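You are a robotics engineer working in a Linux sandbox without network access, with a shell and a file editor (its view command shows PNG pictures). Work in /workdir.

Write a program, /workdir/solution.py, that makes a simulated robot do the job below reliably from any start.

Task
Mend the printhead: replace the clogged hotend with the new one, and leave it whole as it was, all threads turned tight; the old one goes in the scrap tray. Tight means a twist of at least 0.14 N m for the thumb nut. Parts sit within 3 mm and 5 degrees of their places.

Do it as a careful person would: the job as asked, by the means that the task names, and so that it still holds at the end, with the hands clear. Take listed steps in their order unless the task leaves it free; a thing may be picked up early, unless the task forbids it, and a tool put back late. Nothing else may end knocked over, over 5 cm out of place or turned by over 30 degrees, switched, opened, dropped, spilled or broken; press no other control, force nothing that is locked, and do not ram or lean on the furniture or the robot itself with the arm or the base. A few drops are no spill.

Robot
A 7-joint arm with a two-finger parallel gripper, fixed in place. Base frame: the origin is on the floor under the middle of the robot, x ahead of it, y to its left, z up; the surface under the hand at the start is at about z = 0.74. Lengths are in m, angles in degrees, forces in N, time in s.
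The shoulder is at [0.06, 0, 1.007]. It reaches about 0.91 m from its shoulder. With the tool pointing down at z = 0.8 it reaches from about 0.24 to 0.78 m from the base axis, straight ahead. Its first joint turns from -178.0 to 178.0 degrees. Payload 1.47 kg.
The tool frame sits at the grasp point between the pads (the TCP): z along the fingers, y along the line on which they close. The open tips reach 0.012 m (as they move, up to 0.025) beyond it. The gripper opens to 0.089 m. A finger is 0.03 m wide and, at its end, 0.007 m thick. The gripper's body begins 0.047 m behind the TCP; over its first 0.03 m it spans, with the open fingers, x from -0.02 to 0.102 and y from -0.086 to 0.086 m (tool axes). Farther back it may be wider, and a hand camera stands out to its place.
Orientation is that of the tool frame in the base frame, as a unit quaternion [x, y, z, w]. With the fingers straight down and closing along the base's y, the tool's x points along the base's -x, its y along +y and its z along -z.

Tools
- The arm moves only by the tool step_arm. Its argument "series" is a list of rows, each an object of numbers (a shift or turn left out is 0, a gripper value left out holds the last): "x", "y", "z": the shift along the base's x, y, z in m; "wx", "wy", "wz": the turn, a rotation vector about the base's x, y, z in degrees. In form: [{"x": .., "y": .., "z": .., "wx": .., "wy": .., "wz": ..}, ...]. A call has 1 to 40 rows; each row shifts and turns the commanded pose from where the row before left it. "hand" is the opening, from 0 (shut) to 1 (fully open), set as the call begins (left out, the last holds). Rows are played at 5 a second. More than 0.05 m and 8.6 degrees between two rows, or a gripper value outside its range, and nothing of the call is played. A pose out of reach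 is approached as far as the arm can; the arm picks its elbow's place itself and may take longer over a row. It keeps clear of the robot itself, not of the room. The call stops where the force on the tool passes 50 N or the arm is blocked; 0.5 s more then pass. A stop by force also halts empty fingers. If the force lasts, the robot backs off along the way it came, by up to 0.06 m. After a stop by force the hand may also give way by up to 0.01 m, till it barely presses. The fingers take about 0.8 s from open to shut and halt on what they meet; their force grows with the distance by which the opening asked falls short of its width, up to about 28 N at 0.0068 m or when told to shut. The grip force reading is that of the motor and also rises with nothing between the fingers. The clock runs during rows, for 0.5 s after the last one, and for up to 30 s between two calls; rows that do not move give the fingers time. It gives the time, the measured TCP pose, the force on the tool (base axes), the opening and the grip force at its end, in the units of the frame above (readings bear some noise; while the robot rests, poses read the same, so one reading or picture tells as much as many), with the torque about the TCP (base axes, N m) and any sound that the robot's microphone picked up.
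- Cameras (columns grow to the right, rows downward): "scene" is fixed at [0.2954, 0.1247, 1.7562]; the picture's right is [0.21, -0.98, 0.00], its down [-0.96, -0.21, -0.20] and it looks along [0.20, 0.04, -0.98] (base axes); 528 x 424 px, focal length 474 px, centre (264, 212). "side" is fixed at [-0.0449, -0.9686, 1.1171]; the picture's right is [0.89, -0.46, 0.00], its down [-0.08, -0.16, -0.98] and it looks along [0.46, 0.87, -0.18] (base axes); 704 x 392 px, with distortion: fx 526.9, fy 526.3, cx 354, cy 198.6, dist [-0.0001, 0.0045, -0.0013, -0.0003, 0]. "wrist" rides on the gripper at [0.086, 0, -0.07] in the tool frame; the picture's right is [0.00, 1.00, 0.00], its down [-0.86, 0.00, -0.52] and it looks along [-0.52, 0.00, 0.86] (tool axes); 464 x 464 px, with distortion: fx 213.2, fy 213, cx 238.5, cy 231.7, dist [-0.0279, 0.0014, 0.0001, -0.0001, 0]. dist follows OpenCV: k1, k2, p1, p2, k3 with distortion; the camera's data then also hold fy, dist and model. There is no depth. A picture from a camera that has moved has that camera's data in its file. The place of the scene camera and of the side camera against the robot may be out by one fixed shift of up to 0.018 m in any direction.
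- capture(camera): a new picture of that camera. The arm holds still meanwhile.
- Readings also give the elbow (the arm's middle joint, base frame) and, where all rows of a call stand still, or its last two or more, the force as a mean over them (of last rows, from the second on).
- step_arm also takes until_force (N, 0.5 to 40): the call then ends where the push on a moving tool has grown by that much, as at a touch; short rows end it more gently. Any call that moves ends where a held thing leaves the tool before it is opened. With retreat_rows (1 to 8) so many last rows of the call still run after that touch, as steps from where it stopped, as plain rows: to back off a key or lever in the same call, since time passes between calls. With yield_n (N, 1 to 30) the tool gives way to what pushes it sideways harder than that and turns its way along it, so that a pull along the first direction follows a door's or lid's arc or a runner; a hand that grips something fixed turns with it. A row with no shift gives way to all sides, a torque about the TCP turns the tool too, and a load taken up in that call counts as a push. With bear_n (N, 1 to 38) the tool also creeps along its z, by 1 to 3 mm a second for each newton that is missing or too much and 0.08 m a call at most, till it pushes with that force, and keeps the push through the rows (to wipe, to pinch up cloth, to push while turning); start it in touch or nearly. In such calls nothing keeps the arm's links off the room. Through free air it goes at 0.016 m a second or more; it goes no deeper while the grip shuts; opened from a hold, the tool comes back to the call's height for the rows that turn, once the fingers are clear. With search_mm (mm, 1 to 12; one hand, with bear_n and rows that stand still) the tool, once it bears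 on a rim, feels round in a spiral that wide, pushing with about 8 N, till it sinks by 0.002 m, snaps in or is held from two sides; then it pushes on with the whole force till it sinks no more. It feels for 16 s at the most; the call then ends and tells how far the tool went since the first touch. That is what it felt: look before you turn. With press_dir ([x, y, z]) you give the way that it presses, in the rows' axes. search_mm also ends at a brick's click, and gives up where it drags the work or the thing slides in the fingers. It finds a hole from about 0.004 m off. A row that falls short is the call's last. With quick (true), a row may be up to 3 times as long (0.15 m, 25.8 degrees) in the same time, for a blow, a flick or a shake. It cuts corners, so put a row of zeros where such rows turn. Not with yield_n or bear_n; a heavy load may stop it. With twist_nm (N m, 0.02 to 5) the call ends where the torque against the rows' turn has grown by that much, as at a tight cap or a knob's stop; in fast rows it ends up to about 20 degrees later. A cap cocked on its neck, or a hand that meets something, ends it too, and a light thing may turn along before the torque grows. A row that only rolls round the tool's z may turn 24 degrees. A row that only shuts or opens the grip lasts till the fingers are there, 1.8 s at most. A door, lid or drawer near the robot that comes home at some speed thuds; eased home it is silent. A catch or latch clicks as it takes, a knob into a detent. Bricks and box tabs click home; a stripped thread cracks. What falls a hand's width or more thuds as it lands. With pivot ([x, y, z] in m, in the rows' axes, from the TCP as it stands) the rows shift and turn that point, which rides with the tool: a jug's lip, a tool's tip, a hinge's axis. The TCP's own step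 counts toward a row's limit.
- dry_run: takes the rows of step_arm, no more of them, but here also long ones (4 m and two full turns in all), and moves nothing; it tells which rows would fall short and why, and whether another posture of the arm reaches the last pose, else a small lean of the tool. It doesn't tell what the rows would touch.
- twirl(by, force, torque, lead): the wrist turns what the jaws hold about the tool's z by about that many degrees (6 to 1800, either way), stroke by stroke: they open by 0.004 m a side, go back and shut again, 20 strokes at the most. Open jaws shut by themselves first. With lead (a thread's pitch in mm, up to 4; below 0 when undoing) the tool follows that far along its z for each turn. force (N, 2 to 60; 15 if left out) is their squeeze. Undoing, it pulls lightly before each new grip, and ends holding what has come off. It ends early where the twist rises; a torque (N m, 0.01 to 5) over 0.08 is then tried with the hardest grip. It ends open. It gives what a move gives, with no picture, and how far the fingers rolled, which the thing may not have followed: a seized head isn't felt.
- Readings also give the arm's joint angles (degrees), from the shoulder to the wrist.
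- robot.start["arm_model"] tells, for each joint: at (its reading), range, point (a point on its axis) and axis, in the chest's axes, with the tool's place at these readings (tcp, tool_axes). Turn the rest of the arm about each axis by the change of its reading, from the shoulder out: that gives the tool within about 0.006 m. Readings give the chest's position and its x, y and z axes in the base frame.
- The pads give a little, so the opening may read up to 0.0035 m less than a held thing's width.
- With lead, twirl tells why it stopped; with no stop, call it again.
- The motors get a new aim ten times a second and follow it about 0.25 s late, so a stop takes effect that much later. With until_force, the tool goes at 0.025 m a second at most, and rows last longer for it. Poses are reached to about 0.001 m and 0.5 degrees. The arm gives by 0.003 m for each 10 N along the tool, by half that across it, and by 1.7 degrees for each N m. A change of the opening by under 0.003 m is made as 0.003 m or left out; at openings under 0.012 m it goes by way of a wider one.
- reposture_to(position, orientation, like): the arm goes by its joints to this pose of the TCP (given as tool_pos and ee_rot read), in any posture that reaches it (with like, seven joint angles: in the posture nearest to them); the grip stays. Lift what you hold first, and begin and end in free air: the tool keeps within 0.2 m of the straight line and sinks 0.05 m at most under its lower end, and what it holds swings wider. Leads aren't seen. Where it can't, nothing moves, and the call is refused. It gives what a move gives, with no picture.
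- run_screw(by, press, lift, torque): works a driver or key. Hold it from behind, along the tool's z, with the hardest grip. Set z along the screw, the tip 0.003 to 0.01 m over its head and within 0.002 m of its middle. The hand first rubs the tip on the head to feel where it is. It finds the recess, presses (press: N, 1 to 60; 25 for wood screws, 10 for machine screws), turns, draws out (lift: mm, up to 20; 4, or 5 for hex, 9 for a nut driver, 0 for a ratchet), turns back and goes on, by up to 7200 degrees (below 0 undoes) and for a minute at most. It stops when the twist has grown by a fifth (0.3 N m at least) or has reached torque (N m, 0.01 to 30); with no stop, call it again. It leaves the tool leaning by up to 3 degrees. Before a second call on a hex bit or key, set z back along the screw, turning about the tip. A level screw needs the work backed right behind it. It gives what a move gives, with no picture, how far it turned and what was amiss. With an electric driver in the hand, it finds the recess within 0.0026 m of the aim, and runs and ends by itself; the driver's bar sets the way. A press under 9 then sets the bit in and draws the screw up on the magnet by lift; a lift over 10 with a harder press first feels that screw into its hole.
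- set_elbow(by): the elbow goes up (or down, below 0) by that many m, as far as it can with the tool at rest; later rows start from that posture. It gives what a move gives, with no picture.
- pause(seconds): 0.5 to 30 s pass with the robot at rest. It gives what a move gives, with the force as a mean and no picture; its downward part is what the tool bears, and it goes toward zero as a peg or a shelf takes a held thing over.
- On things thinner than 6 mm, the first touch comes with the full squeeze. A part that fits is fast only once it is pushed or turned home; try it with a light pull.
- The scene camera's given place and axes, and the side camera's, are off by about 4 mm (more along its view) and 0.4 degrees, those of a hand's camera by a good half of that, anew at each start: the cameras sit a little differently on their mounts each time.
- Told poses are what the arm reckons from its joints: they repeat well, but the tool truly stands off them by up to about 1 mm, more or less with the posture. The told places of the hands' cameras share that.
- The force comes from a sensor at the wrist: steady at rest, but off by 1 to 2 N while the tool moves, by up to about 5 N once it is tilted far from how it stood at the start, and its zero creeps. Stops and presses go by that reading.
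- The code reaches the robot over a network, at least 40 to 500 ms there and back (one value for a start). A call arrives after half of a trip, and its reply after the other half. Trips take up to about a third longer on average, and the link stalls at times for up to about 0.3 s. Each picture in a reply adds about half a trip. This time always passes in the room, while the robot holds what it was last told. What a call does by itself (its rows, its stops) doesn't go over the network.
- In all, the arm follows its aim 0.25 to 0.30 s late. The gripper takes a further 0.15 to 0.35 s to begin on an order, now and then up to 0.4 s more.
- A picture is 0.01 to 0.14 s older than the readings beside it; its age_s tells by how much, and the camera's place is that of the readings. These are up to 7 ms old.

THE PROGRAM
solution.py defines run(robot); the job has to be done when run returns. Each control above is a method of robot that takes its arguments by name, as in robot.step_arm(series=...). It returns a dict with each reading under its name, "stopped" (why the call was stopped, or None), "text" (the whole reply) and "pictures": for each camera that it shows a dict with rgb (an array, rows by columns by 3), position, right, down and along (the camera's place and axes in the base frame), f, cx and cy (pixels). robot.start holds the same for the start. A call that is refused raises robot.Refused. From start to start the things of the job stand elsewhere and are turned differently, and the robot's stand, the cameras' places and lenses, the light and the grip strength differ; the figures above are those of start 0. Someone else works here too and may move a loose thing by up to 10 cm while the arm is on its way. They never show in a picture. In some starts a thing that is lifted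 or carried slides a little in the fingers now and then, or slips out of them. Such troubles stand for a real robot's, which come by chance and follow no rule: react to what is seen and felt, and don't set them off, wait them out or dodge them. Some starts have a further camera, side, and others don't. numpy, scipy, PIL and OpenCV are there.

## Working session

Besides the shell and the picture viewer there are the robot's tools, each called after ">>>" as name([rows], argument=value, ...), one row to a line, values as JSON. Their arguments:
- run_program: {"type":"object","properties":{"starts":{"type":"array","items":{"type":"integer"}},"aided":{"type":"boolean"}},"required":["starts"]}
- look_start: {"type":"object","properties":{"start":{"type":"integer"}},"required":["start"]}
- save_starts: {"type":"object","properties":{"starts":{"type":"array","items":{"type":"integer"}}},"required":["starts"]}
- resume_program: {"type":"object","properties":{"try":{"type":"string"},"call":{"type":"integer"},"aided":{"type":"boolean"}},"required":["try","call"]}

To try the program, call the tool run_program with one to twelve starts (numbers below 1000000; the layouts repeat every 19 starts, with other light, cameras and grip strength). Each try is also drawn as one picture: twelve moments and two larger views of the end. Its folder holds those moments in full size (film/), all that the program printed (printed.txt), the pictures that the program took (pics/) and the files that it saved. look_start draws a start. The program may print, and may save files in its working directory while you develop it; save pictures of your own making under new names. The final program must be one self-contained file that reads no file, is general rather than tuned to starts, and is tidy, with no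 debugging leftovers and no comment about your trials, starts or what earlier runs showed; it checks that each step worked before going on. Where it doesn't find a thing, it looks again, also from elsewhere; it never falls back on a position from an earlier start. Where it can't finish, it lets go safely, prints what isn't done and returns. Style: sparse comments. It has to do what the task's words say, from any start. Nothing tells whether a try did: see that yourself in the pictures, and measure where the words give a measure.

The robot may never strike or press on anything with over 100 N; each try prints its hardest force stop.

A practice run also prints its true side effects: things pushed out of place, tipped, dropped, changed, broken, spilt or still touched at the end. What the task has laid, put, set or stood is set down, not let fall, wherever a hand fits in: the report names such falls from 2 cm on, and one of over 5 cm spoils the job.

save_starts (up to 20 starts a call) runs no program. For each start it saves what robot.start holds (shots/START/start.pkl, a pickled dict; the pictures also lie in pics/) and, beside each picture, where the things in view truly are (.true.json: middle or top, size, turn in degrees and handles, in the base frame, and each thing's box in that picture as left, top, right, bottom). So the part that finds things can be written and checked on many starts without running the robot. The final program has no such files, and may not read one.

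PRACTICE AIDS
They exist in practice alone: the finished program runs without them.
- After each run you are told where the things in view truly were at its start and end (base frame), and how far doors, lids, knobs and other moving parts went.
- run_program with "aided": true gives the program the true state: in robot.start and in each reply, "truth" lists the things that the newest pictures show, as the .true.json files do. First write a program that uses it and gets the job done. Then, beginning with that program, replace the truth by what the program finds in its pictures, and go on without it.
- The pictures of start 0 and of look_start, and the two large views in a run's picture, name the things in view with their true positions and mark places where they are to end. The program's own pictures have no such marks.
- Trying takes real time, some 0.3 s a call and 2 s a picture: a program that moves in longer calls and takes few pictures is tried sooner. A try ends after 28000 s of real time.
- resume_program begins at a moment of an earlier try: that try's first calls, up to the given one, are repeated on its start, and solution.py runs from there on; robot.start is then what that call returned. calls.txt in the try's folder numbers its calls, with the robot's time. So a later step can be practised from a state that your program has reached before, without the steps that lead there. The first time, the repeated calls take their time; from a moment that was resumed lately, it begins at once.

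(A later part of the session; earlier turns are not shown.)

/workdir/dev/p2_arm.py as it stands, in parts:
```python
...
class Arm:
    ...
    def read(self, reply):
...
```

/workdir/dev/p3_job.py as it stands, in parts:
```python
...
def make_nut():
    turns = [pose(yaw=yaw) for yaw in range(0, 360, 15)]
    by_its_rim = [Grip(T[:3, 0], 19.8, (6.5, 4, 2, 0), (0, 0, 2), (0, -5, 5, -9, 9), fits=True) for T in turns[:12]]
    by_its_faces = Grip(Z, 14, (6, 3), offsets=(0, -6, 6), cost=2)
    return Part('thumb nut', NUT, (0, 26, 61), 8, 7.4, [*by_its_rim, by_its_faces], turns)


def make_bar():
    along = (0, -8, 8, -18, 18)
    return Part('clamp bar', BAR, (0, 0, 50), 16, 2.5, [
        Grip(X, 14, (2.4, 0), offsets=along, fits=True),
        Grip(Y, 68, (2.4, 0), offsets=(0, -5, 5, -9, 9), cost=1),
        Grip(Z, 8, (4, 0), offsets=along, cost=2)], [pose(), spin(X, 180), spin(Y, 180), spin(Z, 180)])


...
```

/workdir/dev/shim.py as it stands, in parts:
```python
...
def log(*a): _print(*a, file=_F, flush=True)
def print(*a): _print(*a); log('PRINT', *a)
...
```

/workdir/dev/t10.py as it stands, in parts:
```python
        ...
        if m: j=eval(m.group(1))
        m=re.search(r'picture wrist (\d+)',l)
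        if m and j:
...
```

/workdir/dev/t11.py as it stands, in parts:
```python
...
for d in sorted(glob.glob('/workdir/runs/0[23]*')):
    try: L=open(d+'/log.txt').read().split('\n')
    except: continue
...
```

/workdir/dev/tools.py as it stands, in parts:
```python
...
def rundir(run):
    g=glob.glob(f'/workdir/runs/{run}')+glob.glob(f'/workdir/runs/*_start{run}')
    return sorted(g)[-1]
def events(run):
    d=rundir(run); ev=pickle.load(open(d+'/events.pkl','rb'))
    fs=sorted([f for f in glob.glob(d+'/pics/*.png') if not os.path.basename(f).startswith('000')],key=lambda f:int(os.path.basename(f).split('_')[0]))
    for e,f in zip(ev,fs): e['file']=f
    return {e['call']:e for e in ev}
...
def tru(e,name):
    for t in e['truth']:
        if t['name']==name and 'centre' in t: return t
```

>>> run_program(starts=[2012,2013,2014,2015,2016,2017,2018,2019,2020,2021,2022,2023], aided=true)

```text
start 2012: the program ran to its end; ended at 854 s after 272 calls; force stops 0; side effects: none; picture: runs/042_start2012/film.png
truly, at the start (base frame, m): new hotend middle [0.665, 0.229, 0.75], turned 69.0 degrees; head cover middle [0.59, 0.226, 0.792], turned -90.0 degrees; clogged hotend middle [0.59, 0.215, 0.778], turned -90.0 degrees; scrap tray top [0.62, -0.05, 0.744], turned 90.0 degrees
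truly, at the end (base frame, m): new hotend middle [0.59, 0.215, 0.778], turned -90.0 degrees; head cover middle [0.59, 0.226, 0.792], turned -90.0 degrees; clogged hotend middle [0.616, -0.043, 0.752], turned 114.0 degrees; scrap tray top [0.62, -0.05, 0.744], turned 90.0 degrees; leaflet middle [0.846, 0.301, 0.873], turned -85.0 degrees; small pad middle [0.58, 0.49, 0.742], turned -90.0 degrees; scrap tray middle [0.62, -0.05, 0.751], turned -90.0 degrees
The printhead is mended.

start 2013: the program ran to its end; ended at 864 s after 249 calls; force stops 0; side effects: none; picture: runs/042_start2013/film.png
truly, at the start (base frame, m): new hotend middle [0.48, 0.126, 0.753], turned 74.0 degrees; head cover middle [0.59, 0.026, 0.792], turned -90.0 degrees; clogged hotend middle [0.59, 0.015, 0.778], turned -90.0 degrees; scrap tray top [0.62, -0.25, 0.744], turned 90.0 degrees; small pad middle [0.479, 0.175, 0.742], turned -104.0 degrees
truly, at the end (base frame, m): new hotend middle [0.59, 0.015, 0.778], turned -90.0 degrees; head cover middle [0.59, 0.026, 0.792], turned -90.0 degrees; clogged hotend middle [0.624, -0.26, 0.752], turned -69.0 degrees; scrap tray top [0.62, -0.25, 0.744], turned 90.0 degrees; small pad middle [0.48, 0.176, 0.742], turned -103.0 degrees; leaflet middle [0.891, 0.009, 0.873], turned -91.0 degrees; scrap tray middle [0.62, -0.25, 0.751], turned -90.0 degrees
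The printhead is mended.

start 2014: the program ran to its end; ended at 850 s after 254 calls; force stops 0; side effects: none; picture: runs/042_start2014/film.png
truly, at the start (base frame, m): new hotend middle [0.481, 0.26, 0.748], turned 40.0 degrees; head cover middle [0.59, 0.126, 0.792], turned -90.0 degrees; clogged hotend middle [0.59, 0.115, 0.778], turned -90.0 degrees; scrap tray top [0.62, -0.15, 0.744], turned 90.0 degrees; scrap tray middle [0.62, -0.15, 0.751], turned -90.0 degrees
truly, at the end (base frame, m): new hotend middle [0.59, 0.115, 0.778], turned -90.0 degrees; head cover middle [0.59, 0.126, 0.792], turned -90.0 degrees; clogged hotend middle [0.617, -0.138, 0.752], turned 106.0 degrees; scrap tray top [0.62, -0.15, 0.744], turned 90.0 degrees; leaflet middle [0.789, 0.255, 0.873], turned -87.0 degrees; small pad middle [0.58, 0.39, 0.742], turned -90.0 degrees; scrap tray middle [0.62, -0.15, 0.751], turned -90.0 degrees
The printhead is mended.

start 2015: the program ran to its end; ended at 958 s after 249 calls; force stops 0; side effects: none; picture: runs/042_start2015/film.png
truly, at the start (base frame, m): new hotend middle [0.631, 0.273, 0.748], turned 84.0 degrees; head cover middle [0.59, 0.026, 0.792], turned -90.0 degrees; clogged hotend middle [0.59, 0.015, 0.778], turned -90.0 degrees; scrap tray top [0.62, -0.25, 0.744], turned 90.0 degrees
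truly, at the end (base frame, m): new hotend middle [0.59, 0.015, 0.778], turned -90.0 degrees; head cover middle [0.59, 0.026, 0.792], turned -90.0 degrees; clogged hotend middle [0.625, -0.26, 0.752], turned -69.0 degrees; scrap tray top [0.62, -0.25, 0.744], turned 90.0 degrees; leaflet middle [0.785, 0.151, 0.873], turned -86.0 degrees; small pad middle [0.58, 0.293, 0.742], turned -90.0 degrees; scrap tray middle [0.62, -0.25, 0.751], turned -90.0 degrees
The printhead is mended.

start 2016: the program ran to its end; ended at 839 s after 260 calls; force stops 0; side effects: none; picture: runs/042_start2016/film.png
truly, at the start (base frame, m): new hotend middle [0.762, 0.105, 0.748], turned 133.0 degrees; head cover middle [0.64, -0.024, 0.792], turned -90.0 degrees; clogged hotend middle [0.64, -0.035, 0.778], turned -90.0 degrees; scrap tray top [0.67, -0.3, 0.744], turned 90.0 degrees; small pad middle [0.63, 0.24, 0.742], turned -90.0 degrees
truly, at the end (base frame, m): new hotend middle [0.64, -0.035, 0.778], turned -90.0 degrees; head cover middle [0.64, -0.024, 0.792], turned -90.0 degrees; clogged hotend middle [0.673, -0.31, 0.752], turned -71.0 degrees; scrap tray top [0.67, -0.3, 0.744], turned 90.0 degrees; leaflet middle [0.92, 0.031, 0.873], turned -94.0 degrees; small pad middle [0.63, 0.24, 0.742], turned -90.0 degrees; scrap tray middle [0.67, -0.3, 0.751], turned -90.0 degrees
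The printhead is mended.

start 2017: the program ran to its end; ended at 865 s after 249 calls; force stops 0; side effects: none; picture: runs/042_start2017/film.png
truly, at the start (base frame, m): new hotend middle [0.641, 0.361, 0.748], turned 176.0 degrees; head cover middle [0.64, 0.176, 0.792], turned -90.0 degrees; clogged hotend middle [0.64, 0.165, 0.778], turned -90.0 degrees; scrap tray top [0.67, -0.1, 0.744], turned 90.0 degrees; scrap tray middle [0.67, -0.1, 0.751], turned -90.0 degrees
truly, at the end (base frame, m): new hotend middle [0.64, 0.165, 0.778], turned -90.0 degrees; head cover middle [0.64, 0.176, 0.792], turned -90.0 degrees; clogged hotend middle [0.665, -0.09, 0.752], turned 110.0 degrees; scrap tray top [0.67, -0.1, 0.744], turned 90.0 degrees; leaflet middle [0.872, 0.238, 0.873], turned -83.0 degrees; small pad middle [0.63, 0.44, 0.742], turned -90.0 degrees; scrap tray middle [0.67, -0.1, 0.751], turned -90.0 degrees
The printhead is mended.

start 2018: the program ran to its end; ended at 1033 s after 279 calls; force stops 0; side effects: none; picture: runs/042_start2018/film.png
truly, at the start (base frame, m): new hotend middle [0.753, 0.209, 0.752], turned -65.0 degrees; head cover middle [0.69, 0.176, 0.792], turned -90.0 degrees; clogged hotend middle [0.69, 0.165, 0.778], turned -90.0 degrees; scrap tray top [0.72, -0.1, 0.744], turned 90.0 degrees; scrap tray middle [0.72, -0.1, 0.751], turned -90.0 degrees
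truly, at the end (base frame, m): new hotend middle [0.69, 0.165, 0.778], turned -90.0 degrees; head cover middle [0.69, 0.176, 0.792], turned -90.0 degrees; clogged hotend middle [0.715, -0.087, 0.752], turned 111.0 degrees; scrap tray top [0.72, -0.1, 0.744], turned 90.0 degrees; leaflet middle [0.983, 0.128, 0.873], turned -87.0 degrees; small pad middle [0.68, 0.44, 0.742], turned -90.0 degrees; scrap tray middle [0.72, -0.1, 0.751], turned -90.0 degrees
The printhead is mended.

start 2019: the program ran to its end; ended at 793 s after 232 calls; force stops 0; side effects: none; picture: runs/042_start2019/film.png
truly, at the start (base frame, m): new hotend middle [0.714, 0.245, 0.748], turned 35.0 degrees; head cover middle [0.64, 0.076, 0.792], turned -90.0 degrees; clogged hotend middle [0.64, 0.065, 0.778], turned -90.0 degrees; scrap tray top [0.67, -0.2, 0.744], turned 90.0 degrees; small pad middle [0.63, 0.34, 0.742], turned -90.0 degrees
truly, at the end (base frame, m): new hotend middle [0.64, 0.065, 0.778], turned -90.0 degrees; head cover middle [0.64, 0.076, 0.792], turned -90.0 degrees; clogged hotend middle [0.669, -0.189, 0.752], turned 103.0 degrees; scrap tray top [0.67, -0.2, 0.744], turned 90.0 degrees; leaflet middle [0.899, 0.023, 0.873], turned -77.0 degrees; small pad middle [0.63, 0.34, 0.742], turned -90.0 degrees; scrap tray middle [0.67, -0.2, 0.751], turned -90.0 degrees
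The printhead is mended.

start 2020: the program ran to its end; ended at 815 s after 257 calls; force stops 0; side effects: none; picture: runs/042_start2020/film.png
truly, at the start (base frame, m): new hotend middle [0.65, 0.173, 0.752], turned -75.0 degrees; head cover middle [0.59, 0.176, 0.792], turned -90.0 degrees; clogged hotend middle [0.59, 0.165, 0.778], turned -90.0 degrees; scrap tray top [0.62, -0.1, 0.744], turned 90.0 degrees; scrap tray middle [0.62, -0.1, 0.751], turned -90.0 degrees
truly, at the end (base frame, m): new hotend middle [0.59, 0.165, 0.778], turned -90.0 degrees; head cover middle [0.59, 0.176, 0.792], turned -90.0 degrees; clogged hotend middle [0.617, -0.088, 0.752], turned 110.0 degrees; scrap tray top [0.62, -0.1, 0.744], turned 90.0 degrees; leaflet middle [0.875, 0.17, 0.873], turned -83.0 degrees; small pad middle [0.58, 0.44, 0.742], turned -90.0 degrees; scrap tray middle [0.62, -0.1, 0.751], turned -90.0 degrees
The printhead is mended.

start 2021: the program ran to its end; ended at 833 s after 243 calls; force stops 0; side effects: none; picture: runs/042_start2021/film.png
truly, at the start (base frame, m): new hotend middle [0.495, 0.355, 0.748], turned -161.0 degrees; head cover middle [0.59, 0.226, 0.792], turned -90.0 degrees; clogged hotend middle [0.59, 0.215, 0.778], turned -90.0 degrees; scrap tray top [0.62, -0.05, 0.744], turned 90.0 degrees; scrap tray middle [0.62, -0.05, 0.751], turned -90.0 degrees
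truly, at the end (base frame, m): new hotend middle [0.59, 0.215, 0.778], turned -90.0 degrees; head cover middle [0.59, 0.226, 0.792], turned -90.0 degrees; clogged hotend middle [0.616, -0.04, 0.752], turned 115.0 degrees; scrap tray top [0.62, -0.05, 0.744], turned 90.0 degrees; leaflet middle [0.824, 0.123, 0.873], turned -96.0 degrees; small pad middle [0.58, 0.49, 0.742], turned -90.0 degrees; scrap tray middle [0.62, -0.05, 0.751], turned -90.0 degrees
The printhead is mended.

start 2022: the program ran to its end; ended at 842 s after 245 calls; force stops 0; side effects: none; picture: runs/042_start2022/film.png
truly, at the start (base frame, m): new hotend middle [0.572, 0.467, 0.748], turned 31.0 degrees; head cover middle [0.64, 0.126, 0.792], turned -90.0 degrees; clogged hotend middle [0.64, 0.115, 0.778], turned -90.0 degrees; scrap tray top [0.67, -0.15, 0.744], turned 90.0 degrees; small pad middle [0.63, 0.39, 0.742], turned -90.0 degrees
truly, at the end (base frame, m): new hotend middle [0.64, 0.115, 0.778], turned -90.0 degrees; head cover middle [0.64, 0.126, 0.792], turned -90.0 degrees; clogged hotend middle [0.667, -0.139, 0.752], turned 106.0 degrees; scrap tray top [0.67, -0.15, 0.744], turned 90.0 degrees; leaflet middle [0.866, 0.248, 0.873], turned -88.0 degrees; small pad middle [0.63, 0.39, 0.742], turned -90.0 degrees; scrap tray middle [0.67, -0.15, 0.751], turned -90.0 degrees
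The printhead is mended.

start 2023: the program ran to its end; ended at 855 s after 250 calls; force stops 0; side effects: none; picture: runs/042_start2023/film.png
truly, at the start (base frame, m): new hotend middle [0.585, 0.275, 0.753], turned -132.0 degrees; head cover middle [0.59, 0.076, 0.792], turned -90.0 degrees; clogged hotend middle [0.59, 0.065, 0.778], turned -90.0 degrees; scrap tray top [0.62, -0.2, 0.744], turned 90.0 degrees; small pad middle [0.574, 0.318, 0.742], turned -97.0 degrees
truly, at the end (base frame, m): new hotend middle [0.59, 0.065, 0.778], turned -90.0 degrees; head cover middle [0.59, 0.076, 0.792], turned -90.0 degrees; clogged hotend middle [0.617, -0.191, 0.752], turned 116.0 degrees; scrap tray top [0.62, -0.2, 0.744], turned 90.0 degrees; leaflet middle [0.828, -0.006, 0.873], turned -99.0 degrees; small pad middle [0.574, 0.318, 0.742], turned -97.0 degrees; scrap tray middle [0.62, -0.2, 0.751], turned -90.0 degrees
The printhead is mended.
```

```bash
cd /workdir/dev; cat > t12.py <<'E'
from tools import *
import re
for d in sorted(glob.glob('/workdir/runs/'+sys.argv[1]+'_*')):
    run=d.split('/')[-1]; ev=events(run); L=open(d+'/log.txt').read()
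    part=L[L.rindex("STEP put_on ['thumb nut']"):L.rindex("STEP put_on ['cover']")]
    c=int(re.findall(r'picture wrist (\d+)',part)[-1]); e=ev[c]
    n,b,h=tru(e,'thumb nut'),tru(e,'clamp bar'),tru(e,'new hotend')
    tw=re.findall(r'\[\s*[-\d.]+\s+[-\d.]+\s+([\d.]+)\s*\] yaw.*torque asked',part)
    print(run,'nut',n and (n['centre'],n['yaw']),'bar',b and (b['centre'],b['yaw'],b['tilt']),'tool z at torque stops',tw, 'snap' in L.split("STEP put_on ['cover']")[-1], set(re.findall(r"heard[^']*",L)))
E
python3 t12.py 042
```

```text
042_start2012 nut ([0.616, 0.226, 0.801], 53.0) bar ([0.59, 0.227, 0.79], -90.0, 0) tool z at torque stops ['822.6', '822.7'] True {'heard: snap', 'heard: pop'}
042_start2013 nut ([0.616, 0.026, 0.801], 45.0) bar ([0.59, 0.027, 0.79], -90.0, 0) tool z at torque stops ['822.5', '822.6'] True {'heard: snap', 'heard: pop'}
042_start2014 nut ([0.616, 0.126, 0.801], 50.0) bar ([0.59, 0.127, 0.79], -90.0, 0) tool z at torque stops ['822.8', '822.7'] True {'heard: snap', 'heard: pop'}
042_start2015 nut ([0.616, 0.026, 0.801], 42.0) bar ([0.59, 0.027, 0.79], -90.0, 0) tool z at torque stops ['822.4', '822.1', '822.2'] True {'heard: snap', 'heard: pop'}
042_start2016 nut ([0.666, -0.024, 0.801], -147.0) bar ([0.64, -0.023, 0.79], -90.0, 0) tool z at torque stops ['821.8', '822.9'] True {'heard: snap', 'heard: pop'}
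042_start2017 nut ([0.666, 0.176, 0.801], 50.0) bar ([0.64, 0.177, 0.79], -90.0, 0) tool z at torque stops ['823.2', '823.2'] True {'heard: snap', 'heard: pop'}
042_start2018 nut ([0.716, 0.176, 0.801], -146.0) bar ([0.69, 0.177, 0.79], -90.0, 0) tool z at torque stops ['821.2', '821.2'] True {'heard: snap', 'heard: pop'}
042_start2019 nut ([0.666, 0.076, 0.801], 51.0) bar ([0.64, 0.076, 0.79], -91.0, 0) tool z at torque stops ['822.2', '822.'] True {'heard: snap', 'heard: pop'}
042_start2020 nut ([0.616, 0.176, 0.801], 52.0) bar ([0.59, 0.177, 0.79], -90.0, 0) tool z at torque stops ['823.2', '823.1'] True {'heard: snap', 'heard: pop'}
042_start2021 nut ([0.616, 0.226, 0.801], 49.0) bar ([0.59, 0.226, 0.79], -90.0, 0) tool z at torque stops ['821.7', '822.6'] True {'heard: snap', 'heard: pop'}
042_start2022 nut ([0.666, 0.126, 0.801], 47.0) bar ([0.64, 0.126, 0.79], -91.0, 0) tool z at torque stops ['822.9', '823.7', '823.8'] True {'heard: snap', 'heard: pop'}
042_start2023 nut ([0.616, 0.076, 0.801], -139.0) bar ([0.59, 0.077, 0.79], -90.0, 0) tool z at torque stops ['821.5', '822.4'] True {'heard: snap', 'heard: pop'}
```

```bash
cd /workdir/runs; for d in 042_start2016 042_start2018; do echo $d $(grep twirl $d/calls.txt | awk '{printf "%s(%d) ", $1, $2}'); done; cd /workdir; cat > solution.py <<'E'
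def yaw(robot):
    return [t['yaw'] for t in robot.capture(camera='wrist').get('truth', []) if t['name'] == 'thumb nut']
def run(robot):
    z0 = robot.pause(seconds=1)['wrist_torque'][2]
    print('zero', z0, yaw(robot))
    robot.step_arm(series=[{'x': 0.0}]*3, hand=0)
    for k in range(12):
        r = robot.step_arm(series=[{'wz': -0.7}, {'x': 0.0}, {'x': 0.0}])
        print(r['wrist_torque'][2], r['force'], yaw(robot))
E
```

```text
042_start2016 61(201) 62(277) 63(322) 202(616) 204(677) 206(711) 208(724)
042_start2018 63(239) 64(314) 65(361) 229(817) 231(879) 233(916) 235(929)
```

>>> resume_program(try="042_start2016", call=208, aided=true)

```text
start 2016: the program ran to its end; ended at 744 s after 27 calls; force stops 0; side effects: ph nut is still touched; picture: runs/043_start2016/film.png
truly, at the start (base frame, m): new hotend middle [0.762, 0.105, 0.748], turned 133.0 degrees; head cover middle [0.64, -0.024, 0.792], turned -90.0 degrees; clogged hotend middle [0.64, -0.035, 0.778], turned -90.0 degrees; scrap tray top [0.67, -0.3, 0.744], turned 90.0 degrees; small pad middle [0.63, 0.24, 0.742], turned -90.0 degrees
truly, at the end (base frame, m): new hotend middle [0.64, -0.035, 0.778], turned -90.0 degrees; clamp bar middle [0.64, -0.023, 0.79], turned -90.0 degrees; thumb nut middle [0.666, -0.024, 0.801], turned -151.0 degrees; head cover middle [0.445, -0.022, 0.761], turned -93.0 degrees; clogged hotend middle [0.673, -0.31, 0.752], turned -71.0 degrees; scrap tray top [0.67, -0.3, 0.744], turned 90.0 degrees; leaflet middle [0.92, 0.031, 0.873], turned -94.0 degrees; small pad middle [0.63, 0.24, 0.742], turned -90.0 degrees; scrap tray middle [0.67, -0.3, 0.751], turned -90.0 degrees
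zero 0.02 [-147.0]
0.12 [-0.6, -0.1, 0.2] [-147.0]
0.13 [-1.0, -0.3, 1.0] [-147.0]
0.11 [0.8, -0.5, 0.6] [-148.0]
0.12 [0.4, -0.5, 0.5] [-148.0]
0.18 [-1.9, -0.2, 1.8] [-148.0]
0.17 [-1.7, 0.0, 1.3] [-149.0]
0.2 [-1.4, 0.2, 0.9] [-149.0]
0.2 [0.7, -0.2, 0.7] [-149.0]
0.15 [-1.6, 0.0, 1.1] [-150.0]
0.19 [0.3, -0.1, 0.5] [-150.0]
0.18 [-2.2, 0.2, 1.8] [-151.0]
0.17 [-0.8, 0.0, 0.7] [-151.0]
```

>>> resume_program(try="042_start2018", call=235, aided=true)

```text
start 2018: the program ran to its end; ended at 966 s after 27 calls; force stops 0; side effects: ph nut is still touched; picture: runs/044_start2018/film.png
truly, at the start (base frame, m): new hotend middle [0.753, 0.209, 0.752], turned -65.0 degrees; head cover middle [0.69, 0.176, 0.792], turned -90.0 degrees; clogged hotend middle [0.69, 0.165, 0.778], turned -90.0 degrees; scrap tray top [0.72, -0.1, 0.744], turned 90.0 degrees; scrap tray middle [0.72, -0.1, 0.751], turned -90.0 degrees
truly, at the end (base frame, m): new hotend middle [0.69, 0.165, 0.778], turned -90.0 degrees; clamp bar middle [0.69, 0.177, 0.79], turned -90.0 degrees; thumb nut middle [0.716, 0.176, 0.801], turned -151.0 degrees; head cover middle [0.495, 0.176, 0.761], turned -68.0 degrees; clogged hotend middle [0.715, -0.087, 0.752], turned 111.0 degrees; scrap tray top [0.72, -0.1, 0.744], turned 90.0 degrees; leaflet middle [0.983, 0.128, 0.873], turned -87.0 degrees; small pad middle [0.68, 0.44, 0.742], turned -90.0 degrees; scrap tray middle [0.72, -0.1, 0.751], turned -90.0 degrees
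zero -0.01 [-146.0]
0.17 [0.5, -0.6, -0.2] [-147.0]
0.17 [-0.4, -0.8, -0.2] [-147.0]
0.14 [0.8, -0.5, -0.2] [-147.0]
0.2 [0.5, -0.1, -0.4] [-148.0]
0.15 [0.3, -0.7, -0.3] [-148.0]
0.17 [-0.2, -0.8, -0.1] [-149.0]
0.19 [0.3, 0.1, -0.5] [-149.0]
0.12 [0.2, -1.0, -0.6] [-149.0]
0.1 [-0.5, -1.7, -0.2] [-150.0]
0.12 [-0.6, -0.5, -0.4] [-150.0]
0.16 [0.4, -0.3, -0.8] [-150.0]
0.18 [0.3, -0.5, -0.7] [-151.0]
```

```bash
cd /workdir/dev; cat > t13.py <<'E'
from tools import *
import re
for d in sorted(glob.glob('/workdir/runs/042_*')+glob.glob('/workdir/runs/030_*')+glob.glob('/workdir/runs/024_*')):
    run=d.split('/')[-1]; ev=events(run); L=open(d+'/log.txt').read()
    ns=[tru(e,'thumb nut') for e in ev.values()]; ns=[n for n in ns if n]
    part=L[L.rindex("STEP put_on ['thumb nut']"):L.rindex("STEP put_on ['cover']")]
    c=int(re.findall(r'picture wrist (\d+)',part)[-1]); n=tru(ev[c],'thumb nut'); b=tru(ev[c],'clamp bar')
    print(run, ns[0]['centre'][2], ns[0]['yaw'], n['yaw'], (n['yaw']-b['yaw']-90)%180, len(re.findall('torque asked',part)), set(re.findall(r'w (0.019\d)',part)))
E
python3 t13.py; cd /workdir; cat > solution.py <<'E'
import numpy as np
def yaw(robot):
    return [t['yaw'] for t in robot.capture(camera='wrist').get('truth', []) if t['name'] == 'thumb nut']
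def torque(robot, n=8):
    return np.mean([robot.step_arm(series=[{'wz': -0.4}])['wrist_torque'][2] for _ in range(n)])
def run(robot):
    z0 = np.mean([robot.pause(seconds=0.5)['wrist_torque'][2] for _ in range(20)])
    print('zero', round(z0, 3), yaw(robot))
    print(robot.step_arm(series=[{'x': 0.0}]*3, hand=0)['grip_force'])
    for k in range(22):
        t = torque(robot)
        r = robot.step_arm(series=[{'wz': -1.0}] * (1 if k < 6 else 5))
        print(round(t - z0, 3), yaw(robot), [l for l in r['text'].split('\n') if 'heard' in l], end='; ')
E
```

```text
024_start951 0.801 -90.0 36.0 36.0 2 {'0.0198', '0.0191'}
024_start952 0.801 -90.0 -110.0 70.0 2 {'0.0198'}
024_start953 0.801 -90.0 -144.0 36.0 2 {'0.0198'}
024_start954 0.801 -90.0 -131.0 49.0 2 {'0.0198', '0.0192'}
024_start955 0.801 -90.0 55.0 55.0 2 {'0.0196', '0.0198'}
024_start956 0.801 -90.0 45.0 46.0 2 {'0.0194', '0.0198'}
024_start957 0.801 -90.0 55.0 55.0 2 {'0.0196', '0.0198'}
024_start958 0.801 -90.0 -132.0 48.0 3 {'0.0198', '0.0192'}
024_start959 0.801 -90.0 55.0 55.0 2 {'0.0196', '0.0198'}
024_start960 0.801 -90.0 41.0 41.0 2 {'0.0196', '0.0198'}
024_start961 0.801 -90.0 54.0 54.0 2 {'0.0198', '0.0195'}
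024_start962 0.801 -90.0 -164.0 16.0 2 {'0.0198', '0.0195'}
030_start2000 0.801 -90.0 -128.0 53.0 2 {'0.0198', '0.0191'}
030_start2001 0.801 -90.0 49.0 49.0 2 {'0.0198', '0.0192', '0.0195'}
030_start2002 0.801 -90.0 43.0 43.0 2 {'0.0196', '0.0198'}
030_start2003 0.801 -90.0 48.0 48.0 2 {'0.0196', '0.0198'}
030_start2004 0.801 -90.0 -134.0 47.0 2 {'0.0196', '0.0198'}
030_start2005 0.801 -90.0 49.0 49.0 2 {'0.0198', '0.0192'}
030_start2006 0.801 -90.0 -147.0 33.0 2 {'0.0198', '0.0195'}
030_start2007 0.801 -90.0 -136.0 45.0 2 {'0.0196', '0.0198'}
030_start2008 0.801 -90.0 -127.0 53.0 2 {'0.0198', '0.0195'}
030_start2009 0.801 -90.0 -128.0 52.0 2 {'0.0198', '0.0199'}
030_start2010 0.801 -45.0 -84.0 51.0 2 {'0.0198', '0.0195'}
030_start2011 0.801 -90.0 -133.0 47.0 3 {'0.0198', '0.0192'}
042_start2012 0.801 -90.0 53.0 53.0 2 {'0.0198', '0.0197'}
042_start2013 0.801 -90.0 45.0 45.0 2 {'0.0198', '0.0199'}
042_start2014 0.801 -90.0 50.0 50.0 2 {'0.0198', '0.0192', '0.0195'}
042_start2015 0.801 -90.0 42.0 42.0 3 {'0.0198'}
042_start2016 0.801 -90.0 -147.0 33.0 2 {'0.0198'}
042_start2017 0.801 -90.0 50.0 50.0 2 {'0.0198', '0.0192'}
042_start2018 0.801 -90.0 -146.0 34.0 2 {'0.0196', '0.0198', '0.0192'}
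042_start2019 0.801 -90.0 51.0 52.0 2 {'0.0198'}
042_start2020 0.801 -90.0 52.0 52.0 2 {'0.0198', '0.0192'}
042_start2021 0.801 -90.0 49.0 49.0 2 {'0.0198', '0.0192', '0.0195'}
042_start2022 0.801 -90.0 47.0 48.0 3 {'0.0198', '0.0192'}
042_start2023 0.801 -90.0 -139.0 41.0 2 {'0.0196', '0.0198'}
```

>>> resume_program(try="042_start2016", call=208, aided=true)

```text
start 2016: the program ran to its end; ended at 932 s after 242 calls; force stops 0; side effects: ph nut is still touched; picture: runs/045_start2016/film.png
truly, at the start (base frame, m): new hotend middle [0.762, 0.105, 0.748], turned 133.0 degrees; head cover middle [0.64, -0.024, 0.792], turned -90.0 degrees; clogged hotend middle [0.64, -0.035, 0.778], turned -90.0 degrees; scrap tray top [0.67, -0.3, 0.744], turned 90.0 degrees; small pad middle [0.63, 0.24, 0.742], turned -90.0 degrees
truly, at the end (base frame, m): new hotend middle [0.64, -0.035, 0.778], turned -90.0 degrees; clamp bar middle [0.64, -0.023, 0.79], turned -90.0 degrees; thumb nut middle [0.666, -0.024, 0.801], turned -166.0 degrees; head cover middle [0.445, -0.022, 0.761], turned -93.0 degrees; clogged hotend middle [0.673, -0.31, 0.752], turned -71.0 degrees; scrap tray top [0.67, -0.3, 0.744], turned 90.0 degrees; leaflet middle [0.92, 0.031, 0.873], turned -94.0 degrees; small pad middle [0.63, 0.24, 0.742], turned -90.0 degrees; scrap tray middle [0.67, -0.3, 0.751], turned -90.0 degrees
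zero 0.014 [-147.0]
27.9
0.201 [-149.0] []; 0.205 [-151.0] []; 0.17 [-153.0] []; 0.167 [-155.0] []; 0.165 [-156.0] []; 0.147 [-157.0] []; 0.13 [-157.0] []; 0.084 [-157.0] []; 0.191 [-159.0] []; 0.192 [-160.0] []; 0.133 [-160.0] []; 0.058 [-160.0] []; 0.21 [-162.0] []; 0.194 [-163.0] []; 0.114 [-163.0] []; 0.051 [-163.0] []; 0.167 [-164.0] []; 0.146 [-165.0] []; 0.11 [-165.0] []; 0.074 [-165.0] []; 0.131 [-166.0] []; 0.089 [-166.0] [];
```

```bash
cd /workdir; cat solution.py | head -80; ls runs | tail -30; cd dev; wc -l p*.py
```

```text
import numpy as np
def yaw(robot):
    return [t['yaw'] for t in robot.capture(camera='wrist').get('truth', []) if t['name'] == 'thumb nut']
def torque(robot, n=8):
    return np.mean([robot.step_arm(series=[{'wz': -0.4}])['wrist_torque'][2] for _ in range(n)])
def run(robot):
    z0 = np.mean([robot.pause(seconds=0.5)['wrist_torque'][2] for _ in range(20)])
    print('zero', round(z0, 3), yaw(robot))
    print(robot.step_arm(series=[{'x': 0.0}]*3, hand=0)['grip_force'])
    for k in range(22):
        t = torque(robot)
        r = robot.step_arm(series=[{'wz': -1.0}] * (1 if k < 6 else 5))
        print(round(t - z0, 3), yaw(robot), [l for l in r['text'].split('\n') if 'heard' in l], end='; ')
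031_start3107
031_start3108
031_start3109
031_start3110
031_start3111
032_start3100
033_start3100
034_start3100
035_start3100
036_start3100
037_start3100
038_start3100
039_start3100
040_start3111
041_start3110
042_start2012
042_start2013
042_start2014
042_start2015
042_start2016
042_start2017
042_start2018
042_start2019
042_start2020
042_start2021
042_start2022
042_start2023
043_start2016
044_start2018
045_start2016
  611 p1_vision.py
  131 p2_arm.py
  854 p3_job.py
 1596 total
```

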